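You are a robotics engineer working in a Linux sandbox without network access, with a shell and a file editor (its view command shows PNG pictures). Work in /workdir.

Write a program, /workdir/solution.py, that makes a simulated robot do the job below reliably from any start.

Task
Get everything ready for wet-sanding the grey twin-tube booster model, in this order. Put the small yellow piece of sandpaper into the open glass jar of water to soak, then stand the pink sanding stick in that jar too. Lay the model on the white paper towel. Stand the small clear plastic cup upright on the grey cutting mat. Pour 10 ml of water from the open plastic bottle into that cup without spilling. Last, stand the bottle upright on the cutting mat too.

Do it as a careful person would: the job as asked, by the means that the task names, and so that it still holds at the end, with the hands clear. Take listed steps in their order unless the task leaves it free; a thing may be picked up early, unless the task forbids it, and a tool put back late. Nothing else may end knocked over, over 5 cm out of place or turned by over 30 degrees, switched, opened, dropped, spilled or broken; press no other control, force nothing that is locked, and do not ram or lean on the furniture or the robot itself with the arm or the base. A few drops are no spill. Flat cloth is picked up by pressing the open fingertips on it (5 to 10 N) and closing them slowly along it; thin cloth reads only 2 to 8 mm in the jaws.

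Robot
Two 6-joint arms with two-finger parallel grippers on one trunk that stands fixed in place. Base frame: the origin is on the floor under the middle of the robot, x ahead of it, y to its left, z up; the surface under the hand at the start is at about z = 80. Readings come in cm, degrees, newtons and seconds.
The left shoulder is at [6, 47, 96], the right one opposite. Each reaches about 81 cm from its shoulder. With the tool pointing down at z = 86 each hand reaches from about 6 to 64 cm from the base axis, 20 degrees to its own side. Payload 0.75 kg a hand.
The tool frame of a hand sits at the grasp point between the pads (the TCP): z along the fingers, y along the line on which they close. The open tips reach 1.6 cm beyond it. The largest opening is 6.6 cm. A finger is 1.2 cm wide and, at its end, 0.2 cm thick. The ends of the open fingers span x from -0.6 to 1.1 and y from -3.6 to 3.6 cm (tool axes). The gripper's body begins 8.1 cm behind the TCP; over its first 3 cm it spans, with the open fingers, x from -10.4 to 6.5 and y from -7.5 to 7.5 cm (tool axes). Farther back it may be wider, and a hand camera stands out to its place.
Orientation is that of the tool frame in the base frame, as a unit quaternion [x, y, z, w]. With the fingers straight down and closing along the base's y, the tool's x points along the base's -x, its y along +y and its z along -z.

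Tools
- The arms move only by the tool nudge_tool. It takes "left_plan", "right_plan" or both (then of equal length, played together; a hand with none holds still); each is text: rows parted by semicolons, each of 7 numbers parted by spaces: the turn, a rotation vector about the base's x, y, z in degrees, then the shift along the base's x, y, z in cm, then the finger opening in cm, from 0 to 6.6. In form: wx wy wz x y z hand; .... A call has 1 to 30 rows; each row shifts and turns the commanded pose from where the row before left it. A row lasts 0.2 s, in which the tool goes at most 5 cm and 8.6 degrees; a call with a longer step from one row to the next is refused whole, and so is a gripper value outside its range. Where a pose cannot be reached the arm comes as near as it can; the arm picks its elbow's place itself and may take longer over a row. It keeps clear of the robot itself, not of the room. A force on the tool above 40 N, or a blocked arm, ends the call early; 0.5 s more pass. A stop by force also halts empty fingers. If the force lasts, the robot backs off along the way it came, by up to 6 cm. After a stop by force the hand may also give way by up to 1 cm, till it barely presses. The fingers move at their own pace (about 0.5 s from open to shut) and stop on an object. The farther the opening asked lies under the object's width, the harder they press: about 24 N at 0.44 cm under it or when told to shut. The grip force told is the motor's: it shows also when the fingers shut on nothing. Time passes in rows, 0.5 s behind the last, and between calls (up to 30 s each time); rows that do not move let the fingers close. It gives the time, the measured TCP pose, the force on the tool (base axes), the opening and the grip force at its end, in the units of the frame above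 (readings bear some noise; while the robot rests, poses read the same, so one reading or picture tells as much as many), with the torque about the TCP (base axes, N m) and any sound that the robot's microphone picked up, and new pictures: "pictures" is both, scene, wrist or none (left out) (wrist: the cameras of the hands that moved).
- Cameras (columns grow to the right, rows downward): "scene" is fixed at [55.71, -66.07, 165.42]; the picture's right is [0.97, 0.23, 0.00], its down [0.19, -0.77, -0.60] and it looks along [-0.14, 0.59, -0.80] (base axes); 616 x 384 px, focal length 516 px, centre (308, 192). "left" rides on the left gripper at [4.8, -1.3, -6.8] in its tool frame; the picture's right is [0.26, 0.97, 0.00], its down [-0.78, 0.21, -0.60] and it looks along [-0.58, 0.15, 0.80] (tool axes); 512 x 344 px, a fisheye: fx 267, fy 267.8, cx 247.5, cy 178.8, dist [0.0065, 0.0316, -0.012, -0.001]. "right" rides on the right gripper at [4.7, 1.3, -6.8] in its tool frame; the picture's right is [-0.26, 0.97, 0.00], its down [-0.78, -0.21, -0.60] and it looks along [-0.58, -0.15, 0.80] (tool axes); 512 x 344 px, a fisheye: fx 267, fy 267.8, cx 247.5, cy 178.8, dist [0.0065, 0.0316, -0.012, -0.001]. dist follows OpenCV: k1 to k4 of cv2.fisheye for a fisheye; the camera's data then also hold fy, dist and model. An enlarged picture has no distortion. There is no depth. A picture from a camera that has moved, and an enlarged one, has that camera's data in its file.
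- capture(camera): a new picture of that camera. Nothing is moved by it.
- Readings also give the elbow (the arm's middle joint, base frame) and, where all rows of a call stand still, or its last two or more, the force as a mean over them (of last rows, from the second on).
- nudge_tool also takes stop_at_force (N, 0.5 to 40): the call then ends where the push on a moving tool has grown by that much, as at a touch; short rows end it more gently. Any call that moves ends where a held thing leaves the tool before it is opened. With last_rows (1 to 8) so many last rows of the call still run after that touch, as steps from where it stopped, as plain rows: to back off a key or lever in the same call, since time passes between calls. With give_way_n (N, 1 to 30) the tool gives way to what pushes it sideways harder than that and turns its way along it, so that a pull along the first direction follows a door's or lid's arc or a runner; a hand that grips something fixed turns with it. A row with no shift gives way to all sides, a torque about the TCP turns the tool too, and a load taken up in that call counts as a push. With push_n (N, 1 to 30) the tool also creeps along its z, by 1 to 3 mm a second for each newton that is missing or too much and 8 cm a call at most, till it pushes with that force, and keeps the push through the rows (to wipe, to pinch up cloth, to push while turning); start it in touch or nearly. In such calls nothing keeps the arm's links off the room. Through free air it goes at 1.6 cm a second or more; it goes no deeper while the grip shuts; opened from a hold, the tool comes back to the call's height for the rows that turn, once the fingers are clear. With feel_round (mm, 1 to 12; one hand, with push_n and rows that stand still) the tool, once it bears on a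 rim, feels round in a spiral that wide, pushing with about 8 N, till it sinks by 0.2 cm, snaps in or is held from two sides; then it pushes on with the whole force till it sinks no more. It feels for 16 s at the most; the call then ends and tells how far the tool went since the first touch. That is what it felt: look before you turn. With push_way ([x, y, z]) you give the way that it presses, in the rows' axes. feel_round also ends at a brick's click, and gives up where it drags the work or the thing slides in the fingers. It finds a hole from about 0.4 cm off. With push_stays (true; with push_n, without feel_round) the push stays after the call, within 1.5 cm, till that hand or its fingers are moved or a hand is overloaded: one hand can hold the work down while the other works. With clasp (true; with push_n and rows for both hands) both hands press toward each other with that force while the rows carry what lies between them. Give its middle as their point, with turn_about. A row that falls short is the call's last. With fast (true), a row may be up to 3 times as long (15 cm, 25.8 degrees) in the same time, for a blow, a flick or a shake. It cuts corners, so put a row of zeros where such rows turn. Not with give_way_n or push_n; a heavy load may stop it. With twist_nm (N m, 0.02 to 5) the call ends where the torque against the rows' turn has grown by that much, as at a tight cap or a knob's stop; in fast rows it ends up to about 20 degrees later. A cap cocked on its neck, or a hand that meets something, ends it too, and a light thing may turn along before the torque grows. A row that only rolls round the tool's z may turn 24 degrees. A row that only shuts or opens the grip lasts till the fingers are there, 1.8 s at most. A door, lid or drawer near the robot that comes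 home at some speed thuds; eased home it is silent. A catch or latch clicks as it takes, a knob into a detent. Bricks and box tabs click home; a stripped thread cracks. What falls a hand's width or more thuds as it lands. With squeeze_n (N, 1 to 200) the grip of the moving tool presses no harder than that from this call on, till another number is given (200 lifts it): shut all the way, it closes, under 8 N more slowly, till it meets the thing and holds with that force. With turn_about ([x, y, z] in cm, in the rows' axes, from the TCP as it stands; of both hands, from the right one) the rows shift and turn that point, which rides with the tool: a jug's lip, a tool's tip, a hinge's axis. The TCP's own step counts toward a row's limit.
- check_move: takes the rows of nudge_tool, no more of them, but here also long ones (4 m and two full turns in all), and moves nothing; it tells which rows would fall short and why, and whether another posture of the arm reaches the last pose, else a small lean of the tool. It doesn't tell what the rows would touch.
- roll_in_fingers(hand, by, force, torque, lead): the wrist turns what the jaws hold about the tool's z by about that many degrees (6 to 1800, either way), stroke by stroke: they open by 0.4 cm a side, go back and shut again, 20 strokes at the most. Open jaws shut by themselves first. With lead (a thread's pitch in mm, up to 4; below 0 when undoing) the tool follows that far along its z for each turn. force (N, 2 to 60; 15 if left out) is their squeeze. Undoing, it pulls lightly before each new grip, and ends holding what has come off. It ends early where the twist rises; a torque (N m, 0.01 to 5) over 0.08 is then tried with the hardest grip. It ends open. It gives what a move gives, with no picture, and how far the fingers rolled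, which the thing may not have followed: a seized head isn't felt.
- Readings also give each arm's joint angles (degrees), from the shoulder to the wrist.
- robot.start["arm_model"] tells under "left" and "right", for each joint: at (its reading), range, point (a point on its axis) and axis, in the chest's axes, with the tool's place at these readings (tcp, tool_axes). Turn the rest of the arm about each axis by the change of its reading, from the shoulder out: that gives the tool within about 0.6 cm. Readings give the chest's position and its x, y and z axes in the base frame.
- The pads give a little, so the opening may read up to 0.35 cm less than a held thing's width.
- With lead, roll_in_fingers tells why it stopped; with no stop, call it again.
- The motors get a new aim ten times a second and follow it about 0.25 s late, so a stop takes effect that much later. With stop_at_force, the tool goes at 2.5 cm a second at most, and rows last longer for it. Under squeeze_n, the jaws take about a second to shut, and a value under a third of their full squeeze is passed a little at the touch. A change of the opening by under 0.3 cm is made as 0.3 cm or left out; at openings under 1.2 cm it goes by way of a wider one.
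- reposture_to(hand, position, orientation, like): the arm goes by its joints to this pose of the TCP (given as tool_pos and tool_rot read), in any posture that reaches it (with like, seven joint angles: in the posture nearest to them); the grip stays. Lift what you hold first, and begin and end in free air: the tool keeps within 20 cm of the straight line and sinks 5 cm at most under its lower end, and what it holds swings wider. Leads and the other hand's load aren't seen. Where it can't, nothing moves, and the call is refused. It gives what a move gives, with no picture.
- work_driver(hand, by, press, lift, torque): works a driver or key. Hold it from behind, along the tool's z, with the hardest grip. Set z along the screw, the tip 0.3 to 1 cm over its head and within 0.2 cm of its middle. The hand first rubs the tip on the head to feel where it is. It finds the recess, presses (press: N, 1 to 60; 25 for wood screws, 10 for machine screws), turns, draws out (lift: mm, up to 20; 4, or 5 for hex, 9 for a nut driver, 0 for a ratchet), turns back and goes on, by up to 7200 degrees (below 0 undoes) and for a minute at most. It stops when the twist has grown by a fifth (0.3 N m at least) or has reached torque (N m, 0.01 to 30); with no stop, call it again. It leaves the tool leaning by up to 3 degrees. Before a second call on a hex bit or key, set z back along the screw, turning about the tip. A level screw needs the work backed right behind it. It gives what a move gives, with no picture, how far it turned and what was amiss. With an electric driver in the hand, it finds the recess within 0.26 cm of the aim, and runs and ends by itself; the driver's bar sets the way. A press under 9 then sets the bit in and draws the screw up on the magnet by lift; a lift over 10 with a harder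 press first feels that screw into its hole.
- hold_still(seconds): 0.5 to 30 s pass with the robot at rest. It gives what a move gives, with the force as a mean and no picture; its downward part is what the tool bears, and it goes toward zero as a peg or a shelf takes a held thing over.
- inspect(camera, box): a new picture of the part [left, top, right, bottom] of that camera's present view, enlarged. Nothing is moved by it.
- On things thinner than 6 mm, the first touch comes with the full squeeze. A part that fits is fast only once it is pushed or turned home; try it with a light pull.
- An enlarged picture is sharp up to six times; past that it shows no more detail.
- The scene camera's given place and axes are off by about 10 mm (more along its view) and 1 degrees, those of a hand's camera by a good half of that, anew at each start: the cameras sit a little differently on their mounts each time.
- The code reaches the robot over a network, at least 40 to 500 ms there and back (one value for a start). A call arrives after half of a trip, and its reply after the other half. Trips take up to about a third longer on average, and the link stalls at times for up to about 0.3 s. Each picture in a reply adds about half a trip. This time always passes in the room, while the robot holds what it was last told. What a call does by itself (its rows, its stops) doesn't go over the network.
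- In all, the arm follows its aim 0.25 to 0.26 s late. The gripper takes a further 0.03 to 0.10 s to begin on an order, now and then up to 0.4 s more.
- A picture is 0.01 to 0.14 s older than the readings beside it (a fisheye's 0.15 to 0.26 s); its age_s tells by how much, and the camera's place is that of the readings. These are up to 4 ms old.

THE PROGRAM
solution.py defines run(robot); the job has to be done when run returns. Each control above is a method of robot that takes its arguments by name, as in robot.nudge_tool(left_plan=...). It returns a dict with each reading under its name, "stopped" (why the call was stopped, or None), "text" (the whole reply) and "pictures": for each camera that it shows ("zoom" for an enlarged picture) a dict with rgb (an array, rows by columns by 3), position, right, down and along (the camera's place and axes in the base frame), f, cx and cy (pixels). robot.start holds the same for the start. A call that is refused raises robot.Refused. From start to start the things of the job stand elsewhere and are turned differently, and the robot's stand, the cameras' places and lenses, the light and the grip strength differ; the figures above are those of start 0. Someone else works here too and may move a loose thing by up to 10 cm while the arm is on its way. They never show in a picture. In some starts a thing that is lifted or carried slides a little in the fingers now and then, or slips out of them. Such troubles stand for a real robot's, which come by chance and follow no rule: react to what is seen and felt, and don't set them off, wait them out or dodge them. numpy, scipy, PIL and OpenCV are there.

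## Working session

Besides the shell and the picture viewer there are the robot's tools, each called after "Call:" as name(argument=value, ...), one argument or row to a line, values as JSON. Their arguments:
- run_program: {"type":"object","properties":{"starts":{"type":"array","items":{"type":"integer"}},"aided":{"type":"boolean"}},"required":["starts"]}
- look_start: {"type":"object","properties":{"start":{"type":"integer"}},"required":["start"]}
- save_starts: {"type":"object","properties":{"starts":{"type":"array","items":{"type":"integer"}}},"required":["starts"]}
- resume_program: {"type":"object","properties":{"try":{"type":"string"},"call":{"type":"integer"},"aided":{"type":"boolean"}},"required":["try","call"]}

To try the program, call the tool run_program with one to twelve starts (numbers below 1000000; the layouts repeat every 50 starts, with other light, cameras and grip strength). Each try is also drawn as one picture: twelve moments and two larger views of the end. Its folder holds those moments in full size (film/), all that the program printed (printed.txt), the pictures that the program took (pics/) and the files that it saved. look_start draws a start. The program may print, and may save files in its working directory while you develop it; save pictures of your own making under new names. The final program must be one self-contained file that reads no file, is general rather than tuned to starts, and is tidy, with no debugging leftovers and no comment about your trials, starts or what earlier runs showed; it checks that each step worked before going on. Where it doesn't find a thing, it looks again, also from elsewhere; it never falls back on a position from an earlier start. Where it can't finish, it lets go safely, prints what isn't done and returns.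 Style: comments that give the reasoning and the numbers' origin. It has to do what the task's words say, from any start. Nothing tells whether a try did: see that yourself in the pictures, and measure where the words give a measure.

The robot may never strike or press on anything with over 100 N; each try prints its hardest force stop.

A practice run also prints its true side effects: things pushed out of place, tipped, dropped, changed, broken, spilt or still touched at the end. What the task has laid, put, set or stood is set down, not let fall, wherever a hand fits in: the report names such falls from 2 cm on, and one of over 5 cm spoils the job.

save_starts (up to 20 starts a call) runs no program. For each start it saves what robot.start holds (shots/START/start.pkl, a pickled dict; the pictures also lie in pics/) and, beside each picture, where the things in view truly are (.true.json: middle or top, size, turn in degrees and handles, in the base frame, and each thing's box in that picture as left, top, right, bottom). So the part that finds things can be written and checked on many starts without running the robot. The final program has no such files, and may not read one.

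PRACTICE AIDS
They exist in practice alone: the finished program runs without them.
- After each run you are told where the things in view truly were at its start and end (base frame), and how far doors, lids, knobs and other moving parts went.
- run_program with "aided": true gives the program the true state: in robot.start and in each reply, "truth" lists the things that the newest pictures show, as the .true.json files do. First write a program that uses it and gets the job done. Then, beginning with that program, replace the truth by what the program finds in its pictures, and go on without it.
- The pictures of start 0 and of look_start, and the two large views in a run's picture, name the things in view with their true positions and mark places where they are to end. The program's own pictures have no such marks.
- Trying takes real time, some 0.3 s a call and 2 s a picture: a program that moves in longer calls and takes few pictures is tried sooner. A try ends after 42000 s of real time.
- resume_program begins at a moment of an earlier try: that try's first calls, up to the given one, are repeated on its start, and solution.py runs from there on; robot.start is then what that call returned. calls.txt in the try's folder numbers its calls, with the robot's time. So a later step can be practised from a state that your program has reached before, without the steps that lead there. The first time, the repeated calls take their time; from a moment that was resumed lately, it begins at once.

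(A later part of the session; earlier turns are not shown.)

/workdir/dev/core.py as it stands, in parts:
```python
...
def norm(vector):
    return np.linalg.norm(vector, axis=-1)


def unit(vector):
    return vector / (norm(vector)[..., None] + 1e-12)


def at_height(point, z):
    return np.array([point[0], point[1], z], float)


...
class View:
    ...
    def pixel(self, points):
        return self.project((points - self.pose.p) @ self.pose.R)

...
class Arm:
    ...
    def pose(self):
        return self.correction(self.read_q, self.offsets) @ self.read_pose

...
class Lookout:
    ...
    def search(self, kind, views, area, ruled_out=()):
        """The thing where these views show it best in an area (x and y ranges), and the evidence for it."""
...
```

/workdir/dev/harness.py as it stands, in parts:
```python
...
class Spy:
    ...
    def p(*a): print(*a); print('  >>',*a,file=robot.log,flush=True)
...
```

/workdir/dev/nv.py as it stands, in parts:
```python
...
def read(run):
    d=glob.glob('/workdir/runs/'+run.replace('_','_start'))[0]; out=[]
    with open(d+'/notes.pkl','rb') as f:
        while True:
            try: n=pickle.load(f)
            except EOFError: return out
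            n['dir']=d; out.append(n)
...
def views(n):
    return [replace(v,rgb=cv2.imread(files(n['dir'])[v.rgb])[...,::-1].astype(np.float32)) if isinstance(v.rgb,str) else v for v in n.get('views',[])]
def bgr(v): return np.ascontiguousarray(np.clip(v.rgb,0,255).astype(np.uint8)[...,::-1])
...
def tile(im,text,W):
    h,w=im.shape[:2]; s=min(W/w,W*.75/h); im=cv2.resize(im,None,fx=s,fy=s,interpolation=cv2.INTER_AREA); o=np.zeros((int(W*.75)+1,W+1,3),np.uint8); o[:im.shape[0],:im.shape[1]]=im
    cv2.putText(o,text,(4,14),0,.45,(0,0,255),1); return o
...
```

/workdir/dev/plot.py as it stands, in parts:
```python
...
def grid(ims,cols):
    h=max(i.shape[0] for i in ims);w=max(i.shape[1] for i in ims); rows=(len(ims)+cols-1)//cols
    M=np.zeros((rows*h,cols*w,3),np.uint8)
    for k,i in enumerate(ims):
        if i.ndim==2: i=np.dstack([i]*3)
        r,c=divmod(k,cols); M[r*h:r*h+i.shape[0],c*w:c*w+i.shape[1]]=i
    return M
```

View /workdir/dev/m.png

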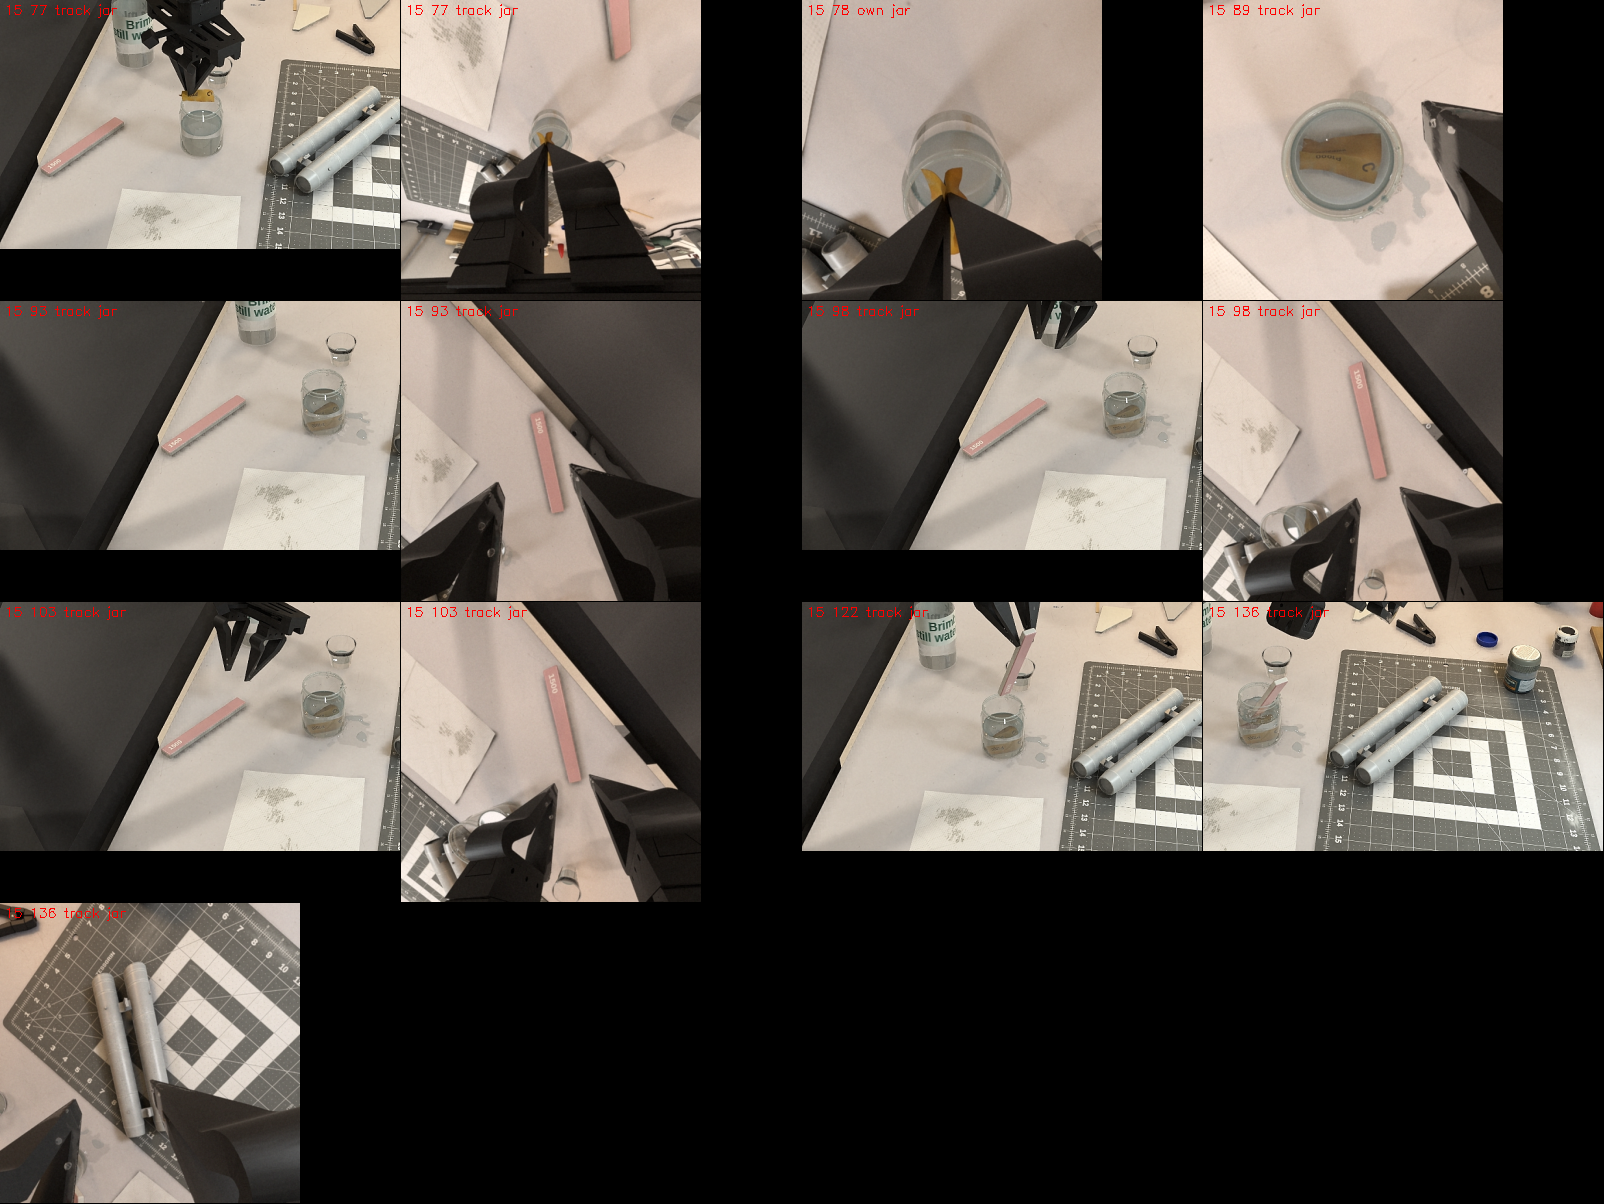

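```bash
cd /workdir/dev; python3 nv.py 022_0,022_3,022_7,022_9,022_12,022_13,022_14,022_15,022_16,022_18,021_0,021_1,021_2,021_4,021_5,021_6,021_8,021_10,021_11,021_17,021_27,021_29 "tag=='paper'" 6 300 no; for s in 022_start{0,3,7,9,12,13,14,15,16,18}; do echo $s; sed -n '/# step name=sandpaper/,/# step name=sanding/p' ../runs/$s/log.txt | grep -B3 -A2 -E "rows 4 .* w 1\.[0-3]" | tail -4 | cut -c1-130; done
```

```text
29
022_start0
93 219.6 real 411 +10.8 nudge_tool  right rows 11 pos [35.19, -9.71, 86.9] F [1.8, 2.6, 6.2] w 0.14  
94 221.3 real 415 +3.9 nudge_tool  right rows 4 pos [35.18, -9.71, 86.83] F [-2.2, -4.5, 3.9] w 1.22  
95 223.5 real 418 +2.9 nudge_tool  right rows 7 pos [33.35, -11.2, 93.42] F [1.0, -1.1, -7.8] w 1.26  
96 229.2 real 424 +5.4 nudge_tool  right rows 20 pos [37.44, -11.72, 97.83] F [2.7, 2.6, 4.8] w 6.60  
022_start3
79 151.6 real 292 +9.8 nudge_tool  right rows 10 pos [41.72, -12.73, 86.41] F [-13.4, -13.7, 1.7] w 0.18  
80 153.4 real 296 +4.5 nudge_tool  right rows 4 pos [41.83, -12.57, 86.43] F [-5.4, -6.4, 2.3] w 1.17  
81 155.6 real 298 +2.0 nudge_tool  right rows 7 pos [41.82, -12.65, 93.43] F [-0.8, -1.4, -8.5] w 1.17  
82 161.4 real 305 +5.6 nudge_tool  right rows 21 pos [44.03, -15.11, 97.11] F [-20.6, -15.3, -5.1] w 6.60  
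022_start7
83 182.1 real 349 +8.1 nudge_tool  right rows 9 pos [35.14, -14.32, 87.78] F [3.2, 4.4, 9.4] w 0.15  
84 184.1 real 355 +6.3 nudge_tool  right rows 4 pos [35.07, -14.43, 87.4] F [0.6, -1.0, 4.9] w 1.26  
85 186.4 real 361 +5.3 nudge_tool  right rows 7 pos [35.02, -14.51, 94.3] F [0.1, -0.9, -8.6] w 1.26  
86 191.3 real 366 +4.7 nudge_tool  right rows 16 pos [38.12, -15.37, 97.42] F [4.7, 4.7, 6.9] w 6.55  
022_start9
81 132.8 real 243 +4.8 nudge_tool  right rows 9 pos [44.57, -17.53, 86.49] F [3.7, 0.8, 6.2] w 0.17  
82 134.3 real 279 +36.0 nudge_tool  right rows 4 pos [44.43, -17.63, 86.32] F [-9.3, -7.3, 0.9] w 1.18  
83 136.3 real 290 +10.5 nudge_tool  right rows 7 pos [44.46, -17.68, 93.23] F [-0.4, -1.4, -7.7] w 1.18  
84 141.9 real 298 +7.3 nudge_tool  right rows 21 pos [45.15, -14.36, 97.59] F [-17.3, -17.6, -4.9] w 6.59  
022_start12
82 162.1 real 321 +9.0 nudge_tool  right rows 10 pos [27.66, -9.46, 86.29] F [-7.4, -11.6, 1.7] w 0.14  
83 164.7 real 329 +8.2 nudge_tool  right rows 4 pos [27.67, -9.46, 86.29] F [1.4, 3.4, 1.1] w 1.23  
84 166.9 real 331 +2.1 nudge_tool  right rows 7 pos [27.79, -9.52, 93.14] F [-0.2, 0.2, -8.9] w 1.23  
85 171.1 real 336 +3.8 nudge_tool  right rows 13 pos [30.84, -10.0, 97.69] F [2.7, 2.5, 6.2] w 6.61  
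022_start13
77 138.6 real 288 +10.4 nudge_tool  right rows 9 pos [40.35, -10.92, 87.09] F [3.0, 3.2, 6.4] w 0.16  
78 140.2 real 329 +41.3 nudge_tool  right rows 4 pos [40.33, -10.91, 86.98] F [2.8, 3.1, 7.2] w 1.24  
79 142.1 real 344 +15.0 nudge_tool  right rows 7 pos [40.29, -11.0, 94.25] F [-0.4, -1.8, -9.7] w 1.24  
80 148.5 real 351 +5.8 nudge_tool  right rows 24 pos [39.33, -11.85, 96.77] F [4.0, 4.4, 7.5] w 6.56  
022_start14
109 234.1 real 413 +8.9 nudge_tool  right rows 10 pos [38.16, -5.99, 86.95] F [2.6, 3.8, 7.3] w 0.16  
110 236.7 real 419 +6.2 nudge_tool  right rows 4 pos [38.16, -6.0, 86.94] F [0.8, 3.0, 0.8] w 1.16  
111 238.7 real 422 +2.8 nudge_tool  right rows 7 pos [36.82, -7.33, 93.61] F [0.0, -0.1, -9.7] w 1.16  
112 245.2 real 431 +8.5 nudge_tool  right rows 25 pos [37.46, -7.27, 97.72] F [4.7, 3.0, 6.8] w 6.60  
022_start15
84 164.1 real 295 +6.7 nudge_tool  right rows 9 pos [40.82, -13.13, 86.33] F [-9.0, -9.1, 2.7] w 0.14  
85 166.1 real 340 +45.0 nudge_tool  right rows 4 pos [40.91, -13.13, 86.34] F [-4.8, -8.0, 3.3] w 1.11  
86 168.3 real 361 +21.7 nudge_tool  right rows 7 pos [40.97, -12.97, 93.43] F [1.1, 0.3, -8.9] w 1.24  
87 174.9 real 372 +9.6 nudge_tool  right rows 24 pos [40.65, -14.14, 97.92] F [2.6, 2.7, 5.8] w 6.54  
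022_start16
85 135.4 real 253 +6.3 nudge_tool  right rows 10 pos [42.15, -7.73, 86.37] F [0.3, 1.6, 4.7] w 0.14  
86 137.0 real 292 +38.6 nudge_tool  right rows 4 pos [42.21, -7.81, 86.28] F [-3.0, -2.1, 4.5] w 1.22  
87 139.0 real 301 +9.3 nudge_tool  right rows 7 pos [42.21, -7.7, 93.8] F [-1.5, -1.8, -7.2] w 1.24  
88 143.8 real 308 +5.9 nudge_tool  right rows 17 pos [42.71, -10.41, 98.52] F [17.2, 13.1, 5.0] w 6.60  
022_start18
84 209.6 real 405 +8.1 nudge_tool  right rows 10 pos [45.82, -9.37, 86.83] F [3.4, 3.7, 5.5] w 0.16  
85 212.3 real 412 +6.7 nudge_tool  right rows 4 pos [45.81, -9.38, 86.79] F [1.5, 0.1, 1.0] w 1.18  
86 214.8 real 415 +3.0 nudge_tool  right rows 7 pos [44.56, -10.74, 93.43] F [-1.3, -0.6, -8.6] w 1.18  
87 222.5 real 421 +5.9 nudge_tool  right rows 30 pos [46.14, -12.81, 98.09] F [23.0, 15.7, 4.6] w 6.59  
```

View /workdir/dev/m.png

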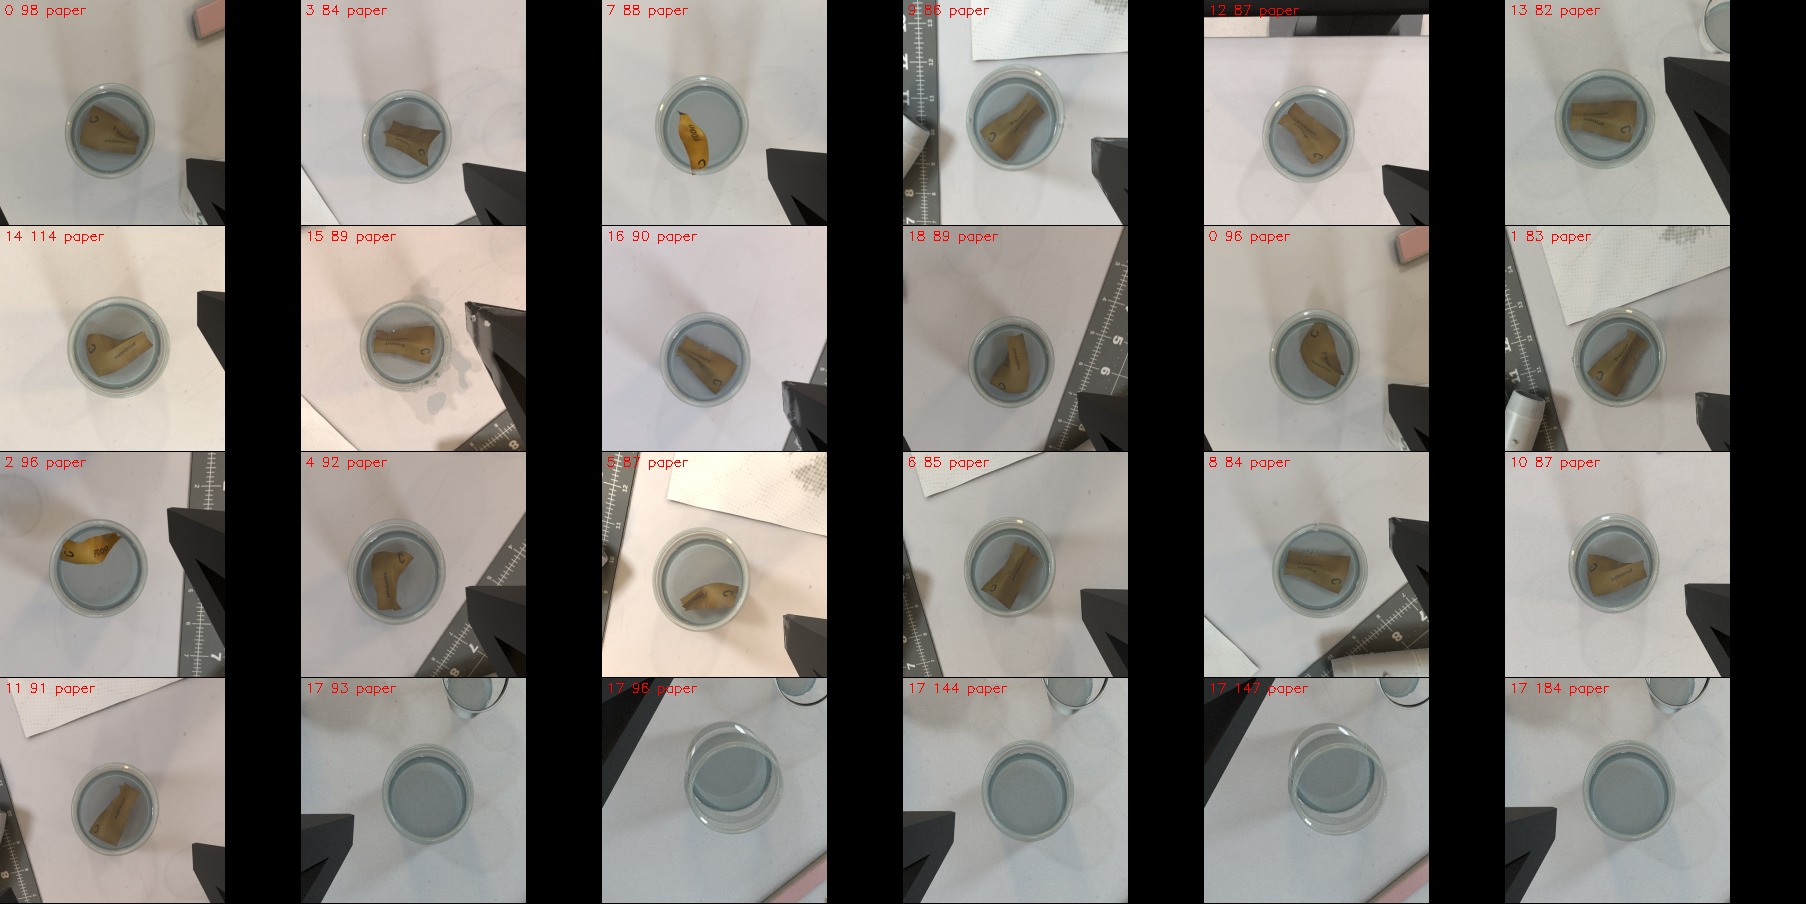

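```bash
cd /workdir/dev; sed -n '/# step name=sandpaper/,/# step name=sanding/p' ../runs/022_start7/log.txt | tail -32 | cut -c1-150;  sed -n '/# step name=sandpaper/,/# step name=sanding/p' ../runs/021_start2/log.txt | tail -24 | cut -c1-150; grep -o "curled sandpaper[^;]*;" ../runs/021_start2/*.txt | tail -1; cat nv.py
```

```text
67 150.7 real 261 +4.7 nudge_tool  right rows 2 pos [32.82, -22.7, 81.78] F [-3.7, -5.3, 10.4] w 0.15  
    # width name=sandpaper width=0.15 side=right
68 155.6 real 273 +11.7 nudge_tool  right rows 20 pos [32.55, -23.0, 85.53] F [2.4, -2.7, -7.4] w 0.15  
69 156.8 real 276 +3.2 reposture_to    
70 157.9 real 280 +4.4 nudge_tool  right rows 1 pos [32.51, -23.02, 85.48] F [0.5, -1.3, 3.4] w 0.15  
    # width name=sandpaper width=0.15 side=right
71 163.9 real 297 +16.6 nudge_tool  right rows 23 pos [32.44, -22.78, 92.83] F [-1.5, -0.2, -8.8] w 0.15  
72 169.4 real 310 +13.0 nudge_tool  right rows 23 pos [33.91, -15.15, 92.96] F [2.9, 2.1, 5.2] w 0.15  
73 170.5 real 313 +2.8 nudge_tool  right rows 1 pos [33.9, -15.16, 92.88] F [2.0, 2.3, 5.9] w 0.15  
    # width name=sandpaper width=0.15 side=right
74 170.5 real 317 +3.5 inspect scene   
75 170.5 real 321 +4.2 inspect right   
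    # track name=bottle thing=[42.42  3.5  80.  ] stayed=[42.42  3.57 80.  ]/0.52 moved=[42.42  3.57 80.  ]/0.52
    # track name=jar thing=[ 35.   -14.58  80.  ] stayed=[ 35.   -14.58  80.  ]/0.67 moved=[ 35.   -14.58  80.  ]/0.67
76 170.5 real 326 +4.5 inspect right   
    # own name=jar thing=[ 35.   -14.58  80.  ] stayed=[ 35.12 -14.72  80.  ]/0.45
77 173.7 real 328 +2.7 nudge_tool  right rows 1 pos [33.87, -15.18, 93.05] F [8.8, 9.1, -3.2] w 0.15  
78 174.8 real 331 +2.5 nudge_tool  right rows 1 pos [33.96, -15.17, 93.22] F [10.2, 13.0, -0.8] w 0.15  
79 175.9 real 333 +2.4 nudge_tool  right rows 1 pos [34.1, -15.28, 92.99] F [-0.4, 0.1, 4.8] w 0.15  
80 177.1 real 336 +2.6 nudge_tool  right rows 1 pos [34.08, -15.31, 93.26] F [0.1, -0.3, -8.5] w 0.15  
81 178.2 real 338 +2.5 nudge_tool  right rows 1 pos [34.01, -15.14, 93.48] F [12.2, 13.0, 1.2] w 0.15  
82 179.4 real 341 +2.6 nudge_tool  right rows 1 pos [33.98, -15.23, 92.98] F [1.4, 3.3, 6.5] w 0.15  
83 182.1 real 349 +8.1 nudge_tool  right rows 9 pos [35.14, -14.32, 87.78] F [3.2, 4.4, 9.4] w 0.15  
84 184.1 real 355 +6.3 nudge_tool  right rows 4 pos [35.07, -14.43, 87.4] F [0.6, -1.0, 4.9] w 1.26  
85 186.4 real 361 +5.3 nudge_tool  right rows 7 pos [35.02, -14.51, 94.3] F [0.1, -0.9, -8.6] w 1.26  
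86 191.3 real 366 +4.7 nudge_tool  right rows 16 pos [38.12, -15.37, 97.42] F [4.7, 4.7, 6.9] w 6.55  
87 192.4 real 367 +1.3 nudge_tool  right rows 1 pos [38.11, -15.4, 97.36] F [1.3, 1.3, 5.1] w 6.55  
88 192.4 real 369 +1.6 inspect right   
    # track name=jar thing=[ 35.12 -14.72  80.  ] stayed=[ 35.11 -14.87  80.  ]/0.71 moved=[ 35.11 -14.87  80.  ]/0.71
    # paper thing=[ 35.11 -14.87  80.  ] share=1.00
  >> done: sandpaper into the jar
    # step name=sanding stick mat=[ 66.9  -20.54  80.17]
    # width name=sandpaper width=0.16 side=right
81 183.2 real 320 +1.2 inspect scene   
82 183.2 real 321 +1.8 inspect right   
    # track name=bottle thing=[45.22 12.78 80.  ] stayed=[45.22 12.78 80.  ]/0.89 moved=[45.22 12.78 80.  ]/0.89
    # track name=jar thing=[44.   -2.93 80.  ] stayed=[44.08 -2.93 80.  ]/0.80 moved=[44.08 -2.93 80.  ]/0.80
83 183.2 real 324 +2.4 inspect right   
    # own name=jar thing=[44.08 -2.93 80.  ] stayed=[44.11 -3.   80.  ]/0.53
84 186.0 real 327 +2.6 nudge_tool  right rows 1 pos [45.26, -3.18, 93.9] F [8.2, 10.4, -3.8] w 0.16  
85 187.0 real 329 +2.2 nudge_tool  right rows 1 pos [45.12, -3.1, 93.48] F [-3.3, -5.1, 2.1] w 0.16  
86 188.1 real 332 +3.3 nudge_tool  right rows 1 pos [44.88, -2.99, 93.28] F [-7.1, -8.0, 1.4] w 0.16  
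87 189.3 real 336 +3.4 nudge_tool  right rows 1 pos [44.83, -2.77, 93.56] F [1.2, 1.9, -7.9] w 0.16  
88 190.3 real 338 +2.8 nudge_tool  right rows 1 pos [44.9, -2.68, 93.91] F [11.6, 12.3, -2.4] w 0.16  
89 191.3 real 341 +3.0 nudge_tool  right rows 1 pos [44.77, -2.91, 93.4] F [3.3, 2.8, 6.1] w 0.16  
90 194.3 real 350 +8.1 nudge_tool  right rows 11 pos [44.63, -3.09, 87.2] F [3.4, 3.4, 7.3] w 0.16  
91 196.6 real 359 +9.0 nudge_tool  right rows 4 pos [44.64, -3.1, 87.13] F [-3.4, -4.1, -1.7] w 1.15  
92 198.8 real 363 +4.6 nudge_tool  right rows 7 pos [42.86, -4.63, 93.92] F [14.0, 14.6, -4.2] w 1.15  
93 203.8 real 369 +5.0 nudge_tool  right rows 17 pos [43.05, -4.17, 101.41] F [-6.8, -6.9, -0.5] w 6.61  
94 208.0 real 373 +3.7 nudge_tool  right rows 17 pos [43.6, -3.56, 97.78] F [2.9, 2.6, 6.4] w 6.61  
95 209.1 real 374 +1.8 nudge_tool  right rows 1 pos [43.57, -3.58, 97.68] F [3.6, 1.8, 6.2] w 6.61  
96 209.1 real 377 +2.6 inspect right   
    # track name=jar thing=[44.11 -3.   80.  ] stayed=[44.04 -3.15 80.  ]/0.68 moved=[44.04 -3.15 80.  ]/0.68
    # paper thing=[44.04 -3.15 80.  ] share=1.00
  >> done: sandpaper into the jar
    # step name=sanding stick mat=[ 67.14 -14.67  80.24]
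"""show noted views with the fitted outlines: nv.py RUN_START 'python filter on n' cols width"""
from harness import *; from plot import grid
import sys
def read(run):
    d=glob.glob('/workdir/runs/'+run.replace('_','_start'))[0]; out=[]
    with open(d+'/notes.pkl','rb') as f:
        while True:
            try: n=pickle.load(f)
            except EOFError: return out
            n['dir']=d; out.append(n)
import functools
@functools.lru_cache(None)
def files(d):
    calls=[int(l.split()[0]) for l in open(d+'/log.txt') if ' inspect ' in l and l[0].isdigit()]
    return dict(zip(['%03d_zoom'%c for c in calls],sorted(glob.glob(d+'/pics/*_zoom.png'))[-len(calls):]))
def views(n):
    return [replace(v,rgb=cv2.imread(files(n['dir'])[v.rgb])[...,::-1].astype(np.float32)) if isinstance(v.rgb,str) else v for v in n.get('views',[])]
def bgr(v): return np.ascontiguousarray(np.clip(v.rgb,0,255).astype(np.uint8)[...,::-1])
def draw(im,v,pts,col=(0,0,255),r=1.2):
    for u in v.pixel(np.asarray(pts).reshape(-1,3)):
        if abs(u).max()<5000: cv2.circle(im,(int(round(u[0]*8)),int(round(u[1]*8))),int(r*8),col,-1,cv2.LINE_AA,3)
    return im
def fresh(t):
    return [k for k in KINDS if k.name==t.name and k.size==t.size][0].at(t.pose)
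def outline(t): return t.pose.place(np.vstack([e.points for e in fresh(t).outline]))
def tile(im,text,W):
    h,w=im.shape[:2]; s=min(W/w,W*.75/h); im=cv2.resize(im,None,fx=s,fy=s,interpolation=cv2.INTER_AREA); o=np.zeros((int(W*.75)+1,W+1,3),np.uint8); o[:im.shape[0],:im.shape[1]]=im
    cv2.putText(o,text,(4,14),0,.45,(0,0,255),1); return o
def picture(n,v,W,marks=True):
    im=bgr(v)
    for k,c in (('stayed',(0,200,0)),('moved',(0,0,255))):
        if k in n and marks: draw(im,v,outline(n[k][0]),c)
    if 'spots' in n and marks: draw(im,v,n['spots'],(255,0,0),.7)
    return tile(im,'%s %d %s %s'%(n['dir'].split('start')[1],n['call'],n['tag'],n.get('name','')[-6:]),W)
if __name__=='__main__':
    cols,W=int(sys.argv[3]),int(sys.argv[4]); ims=[]
    for run in sys.argv[1].split(','):
        for n in read(run):
            if eval(sys.argv[2],dict(norm=norm,tag=n['tag'],name=n.get('name',''),call=n['call'],n=n)): ims+=[picture(n,v,W,len(sys.argv)<6) for v in views(n)]
    print(len(ims)); cv2.imwrite('/workdir/dev/m.png',grid(ims[:24],cols))
```

```bash
cd /workdir/dev; cat > x1.py <<'E'
from nv import *
ims=[]
for run in sys.argv[1].split(','):
    N=read(run); steps=[n['call'] for n in N if n['tag']=='step']
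    pap=[n for n in N if n['tag']=='paper'][0]
    last=[n for n in N if n['tag']=='track' and n['name']=='jar' and n['call']<pap['call']][-1]
    own=[n for n in N if n['tag']=='own' and n['name']=='jar' and n['call']<pap['call']][-1]
    T=last['truth']['rinse jar']['centre']
    print(run,'jar est',own['stayed'][0].pose.p[:2],own['thing'].pose.p[:2],'true',T[:2])
    v=views(last)[0]; u=v.pixel(np.array(T)+[0,0,4]); im=bgr(v); x,y=u.astype(int); r=90
    ims.append(tile(im[max(y-r,0):y+r,max(x-r*4//3,0):x+r*4//3],run,400))
    ims.append(tile(bgr(views(own)[0]),run,400))
cv2.imwrite('m.png',grid(ims,4))
E
python3 x1.py 022_7,021_2,022_15,022_9,022_0,022_3,022_14,022_18
```

```text
022_7 jar est [ 35.12 -14.72] [ 35.   -14.58] true [35.3, -14.4]
021_2 jar est [44.11 -3.  ] [44.08 -2.93] true [44.2, -3.1]
022_15 jar est [ 41.05 -13.5 ] [ 41.   -13.57] true [41.2, -13.3]
022_9 jar est [ 44.65 -18.42] [ 44.58 -18.35] true [44.9, -18.0]
022_0 jar est [34.86 -9.62] [34.78 -9.58] true [34.8, -9.7]
022_3 jar est [ 41.01 -13.89] [ 40.93 -14.  ] true [41.7, -13.8]
022_14 jar est [38.01 -6.42] [37.93 -6.35] true [38.0, -6.2]
022_18 jar est [46.03 -9.34] [45.95 -9.42] true [45.5, -9.1]
```

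View /workdir/dev/m.png

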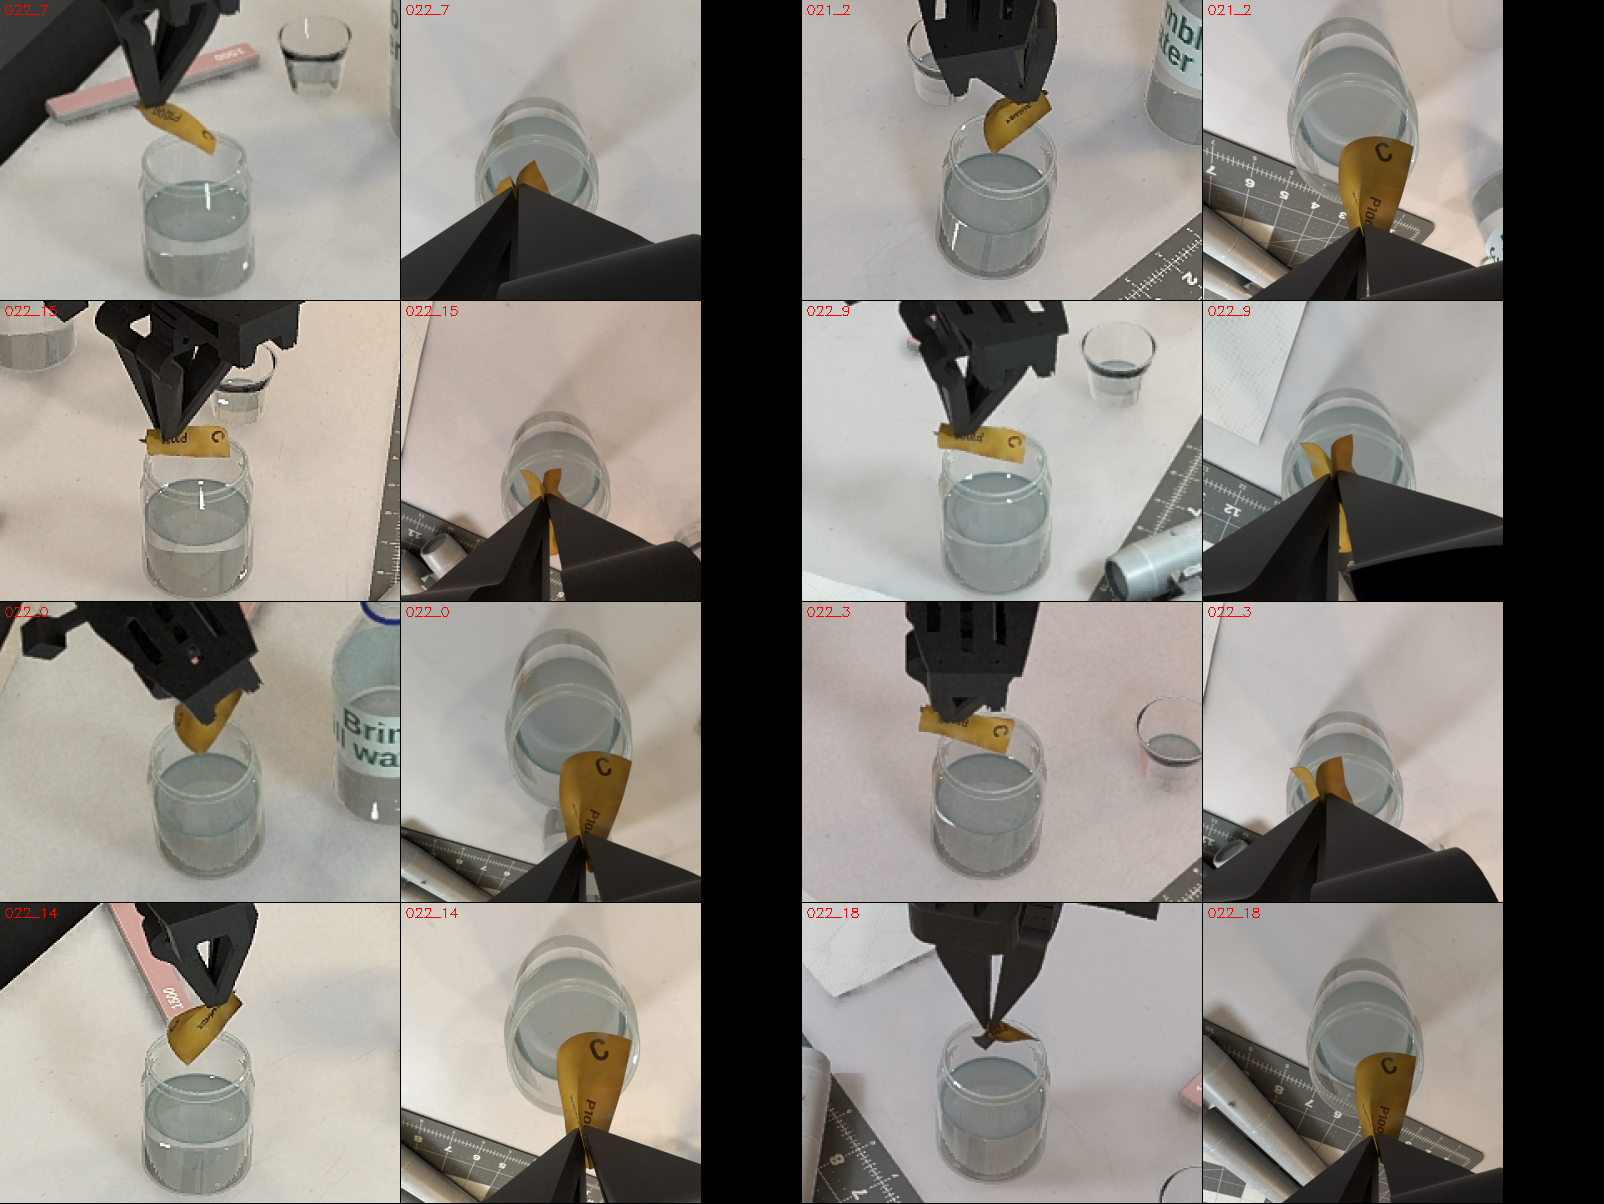

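```bash
cd /workdir/dev; cat > x2.py <<'E'
from nv import *
import re,json
for run in sys.argv[1].split(','):
    N=read(run)
    pap=[n for n in N if n['tag']=='paper'][0]
    last=[n for n in N if n['tag']=='track' and n['name']=='jar' and n['call']<pap['call']][-1]
    P=last['truth']['curled sandpaper']; J=np.array(last['truth']['rinse jar']['centre']); J[2]=80
    if run.endswith('_0') and 0: print(P)
    own=views([n for n in N if n['tag']=='own' and n['name']=='jar' and n['call']<pap['call']][-1])[0]
    k=[k for k in P if 'corner' in k][0]; C=np.array(P[k])
    L=[l for l in open(last['dir']+'/log.txt') if l[0].isdigit() and 'nudge' in l and int(l.split()[0])<=last['call']][-1]
    tcp=np.array(eval(re.search(r'pos (\[.*?\])',L).group(1)))
    d=C-tcp; far=np.argsort(-norm(d)); 
    a=(C[far[0]]+C[far[1]])/2; b=(C[far[2]]+C[far[3]])/2; u=unit(at_height(a-b,0)); v=np.cross(UP,u); R=np.array([u,v,UP])
    print(run,'slope %.0f'%np.degrees(np.arcsin(-unit(a-b)[2])),'free width %.1f'%norm(C[far[0]]-C[far[1]]),'corners from jar axis/rim',((C[far]-J-7.4*UP)@R.T).round(1).tolist(),'tcp',((tcp-J-7.4*UP)@R.T).round(1))
E
python3 x2.py 022_0,022_3,022_7,022_9,022_12,022_13,022_14,022_15,022_16,022_18,021_0,021_1,021_2,021_4,021_5,021_6,021_8,021_10,021_11,021_17,021_27,021_29; python3 - <<'E'
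import sys; sys.path.insert(0,'/workdir/dev')
from nv import *
for r in ('021_2','021_5','022_7'):
    N=read(r); print(r,[ (n['tag'],n['truth']['curled sandpaper']) for n in N if n['tag']=='paper'][:1]); print(N[-1]['truth']['curled sandpaper'])
E
```

```text
022_0 slope 41 free width 1.6 corners from jar axis/rim [[1.7, -1.7, 1.5], [1.3, -0.2, 1.2], [-2.1, -0.9, 4.5], [-2.1, -0.9, 4.5]] tcp [-0.7 -0.4  5.9]
022_3 slope 18 free width 2.2 corners from jar axis/rim [[0.7, -1.2, 1.2], [0.7, 1.0, 1.2], [-3.7, -1.0, 2.6], [-3.7, 0.8, 2.6]] tcp [-1.1  0.6  4.4]
022_7 slope 30 free width 2.4 corners from jar axis/rim [[1.3, -2.0, 1.5], [0.8, 0.4, 1.2], [-3.1, -0.8, 3.7], [-3.1, -0.8, 3.7]] tcp [-1.6 -0.3  5.5]
022_9 slope 19 free width 2.8 corners from jar axis/rim [[1.1, -1.7, 1.1], [1.1, 1.1, 0.7], [-3.1, -1.1, 2.4], [-3.1, 0.4, 2.3]] tcp [-1.2  0.2  4. ]
022_12 slope 24 free width 2.6 corners from jar axis/rim [[0.4, 0.8, 0.9], [0.4, -1.8, 1.5], [-3.8, 0.3, 2.9], [-3.5, -1.3, 3.1]] tcp [-1.9 -0.4  4.6]
022_13 slope 39 free width 2.9 corners from jar axis/rim [[0.5, 0.8, 0.9], [0.5, -2.1, 1.2], [-3.1, 0.0, 3.8], [-2.9, -1.4, 3.9]] tcp [-1.3 -0.4  5.1]
022_14 slope 40 free width 1.7 corners from jar axis/rim [[1.6, 0.1, 1.1], [1.7, -1.6, 1.3], [-2.2, -0.3, 4.1], [-1.6, -1.2, 4.2]] tcp [-0.6 -0.4  5.6]
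022_15 slope 20 free width 2.7 corners from jar axis/rim [[1.1, 1.0, 0.8], [1.1, -1.8, 1.2], [-3.2, -1.1, 2.5], [-3.1, 0.3, 2.5]] tcp [-1.3 -0.   4.3]
022_16 slope 23 free width 2.5 corners from jar axis/rim [[0.4, 0.7, 1.1], [0.4, -1.7, 1.6], [-3.9, 0.2, 2.9], [-3.5, -1.1, 3.3]] tcp [-1.4 -0.9  4.6]
022_18 slope 42 free width 1.7 corners from jar axis/rim [[1.7, -1.6, 1.2], [1.3, -0.0, 0.8], [-2.3, -0.4, 4.1], [-1.7, -1.2, 4.3]] tcp [-1.   0.   5.6]
021_0 slope 40 free width 1.6 corners from jar axis/rim [[1.8, -1.2, 1.4], [1.3, 0.3, 1.1], [-2.1, -0.5, 4.4], [-2.1, -0.5, 4.4]] tcp [-0.7  0.1  5.7]
021_1 slope 39 free width 2.8 corners from jar axis/rim [[0.2, 1.2, 0.8], [0.4, -1.5, 1.2], [-3.4, 0.5, 3.7], [-3.0, -0.8, 3.9]] tcp [-1.4 -0.1  5. ]
021_2 slope 41 free width 1.6 corners from jar axis/rim [[1.8, -1.5, 1.4], [1.4, 0.0, 1.1], [-2.0, -0.7, 4.4], [-2.0, -0.7, 4.4]] tcp [-0.5 -0.2  5.8]
021_4 slope 36 free width 2.4 corners from jar axis/rim [[1.0, -2.3, 1.0], [1.0, 0.0, 0.8], [-2.9, -0.3, 3.4], [-2.3, -2.0, 3.7]] tcp [-1.1 -0.6  4.9]
021_5 slope 32 free width 2.4 corners from jar axis/rim [[1.5, -2.0, 1.7], [1.0, 0.3, 1.2], [-2.8, -0.9, 4.0], [-2.8, -0.9, 4.0]] tcp [-1.6 -0.2  5.5]
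021_6 slope 42 free width 2.5 corners from jar axis/rim [[0.5, 0.9, 1.1], [0.5, -1.6, 1.4], [-3.1, 0.5, 4.2], [-2.7, -1.2, 4.4]] tcp [-0.9 -0.2  5.4]
021_8 slope 20 free width 2.7 corners from jar axis/rim [[0.6, -1.8, 1.4], [0.8, 0.9, 1.2], [-3.5, -1.1, 2.9], [-3.6, 0.3, 2.8]] tcp [-1.5  0.   4.4]
021_10 slope 32 free width 2.4 corners from jar axis/rim [[1.6, -1.7, 1.6], [0.9, 0.5, 1.0], [-2.8, -0.6, 3.8], [-2.8, -0.6, 3.8]] tcp [-1.9  0.6  5.3]
021_11 slope 35 free width 2.2 corners from jar axis/rim [[0.6, -1.6, 1.4], [0.7, 0.6, 1.3], [-3.3, 0.2, 3.9], [-2.9, -1.2, 4.0]] tcp [-1.2  0.   5.2]
021_2 [('paper', {'name': 'curled sandpaper', 'centre': [43.8, -1.9, 84.6], 'corners': [[44.5, -2.6, 84.9], [45.7, -1.0, 83.7], [42.1, -1.2, 86.2], [41.6, -2.6, 83.3]], 'top_z': 86.3, 'own_corners': [[41.6, -2.6, 83.3], [45.7, -1.0, 83.7], [45.3, -0.7, 84.7], [42.1, -1.2, 86.2]], 'lies_open': 0.41})]
{'name': 'curled sandpaper', 'centre': [43.4, -1.9, 84.0], 'corners': [[44.7, -0.5, 83.2], [42.2, -0.9, 85.9], [41.6, -3.7, 84.5], [42.6, -3.6, 83.9]], 'top_z': 85.9, 'own_corners': [[41.6, -3.7, 84.5], [44.1, -1.2, 81.8], [44.1, -0.5, 82.6], [42.2, -0.9, 85.9]], 'lies_open': 0.43}
021_5 [('paper', {'name': 'curled sandpaper', 'centre': [42.8, -16.9, 81.5], 'corners': [[44.9, -16.0, 80.4], [44.3, -15.4, 81.0], [40.9, -16.7, 83.3], [40.8, -18.2, 80.5]], 'top_z': 83.3, 'own_corners': [[40.8, -18.2, 80.5], [44.9, -16.0, 80.4], [44.3, -15.4, 81.0], [40.9, -16.7, 83.3]], 'lies_open': 0.49})]
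{'name': 'curled sandpaper', 'centre': [43.5, -17.1, 81.0], 'corners': [[45.9, -16.5, 80.6], [45.2, -15.7, 80.5], [41.0, -16.7, 81.5], [42.3, -19.5, 80.4]], 'top_z': 81.7, 'own_corners': [[42.3, -19.5, 80.4], [45.9, -16.5, 80.6], [45.2, -15.7, 80.5], [41.0, -16.7, 81.5]], 'lies_open': 0.82}
022_7 [('paper', {'name': 'curled sandpaper', 'centre': [36.1, -15.1, 85.9], 'corners': [[38.0, -15.5, 87.4], [38.0, -14.6, 85.2], [33.9, -15.7, 85.6], [33.9, -15.7, 85.6]], 'top_z': 87.4, 'own_corners': [[37.9, -15.0, 84.5], [33.9, -15.7, 85.6], [34.2, -15.5, 86.3], [38.0, -15.5, 87.4]], 'lies_open': 0.38})]
{'name': 'curled sandpaper', 'centre': [36.1, -15.7, 85.7], 'corners': [[37.9, -15.5, 87.5], [38.0, -14.7, 85.2], [34.2, -16.7, 85.2], [34.2, -16.7, 85.2]], 'top_z': 87.5, 'own_corners': [[37.9, -15.1, 84.4], [34.2, -16.7, 85.2], [34.4, -16.4, 85.9], [37.9, -15.5, 87.5]], 'lies_open': 0.38}Traceback (most recent call last):
  File "/workdir/dev/x2.py", line 9, in <module>
    own=views([n for n in N if n['tag']=='own' and n['name']=='jar' and n['call']<pap['call']][-1])[0]
        ~~~~~~~~~~~~~~~~~~~~~~~~~~~~~~~~~~~~~~~~~~~~~~~~~~~~~~~~~~~~~~~~~~~~~~~~~~~~~~~~~~~~~~~~~~~^^^
IndexError: list index out of range
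```

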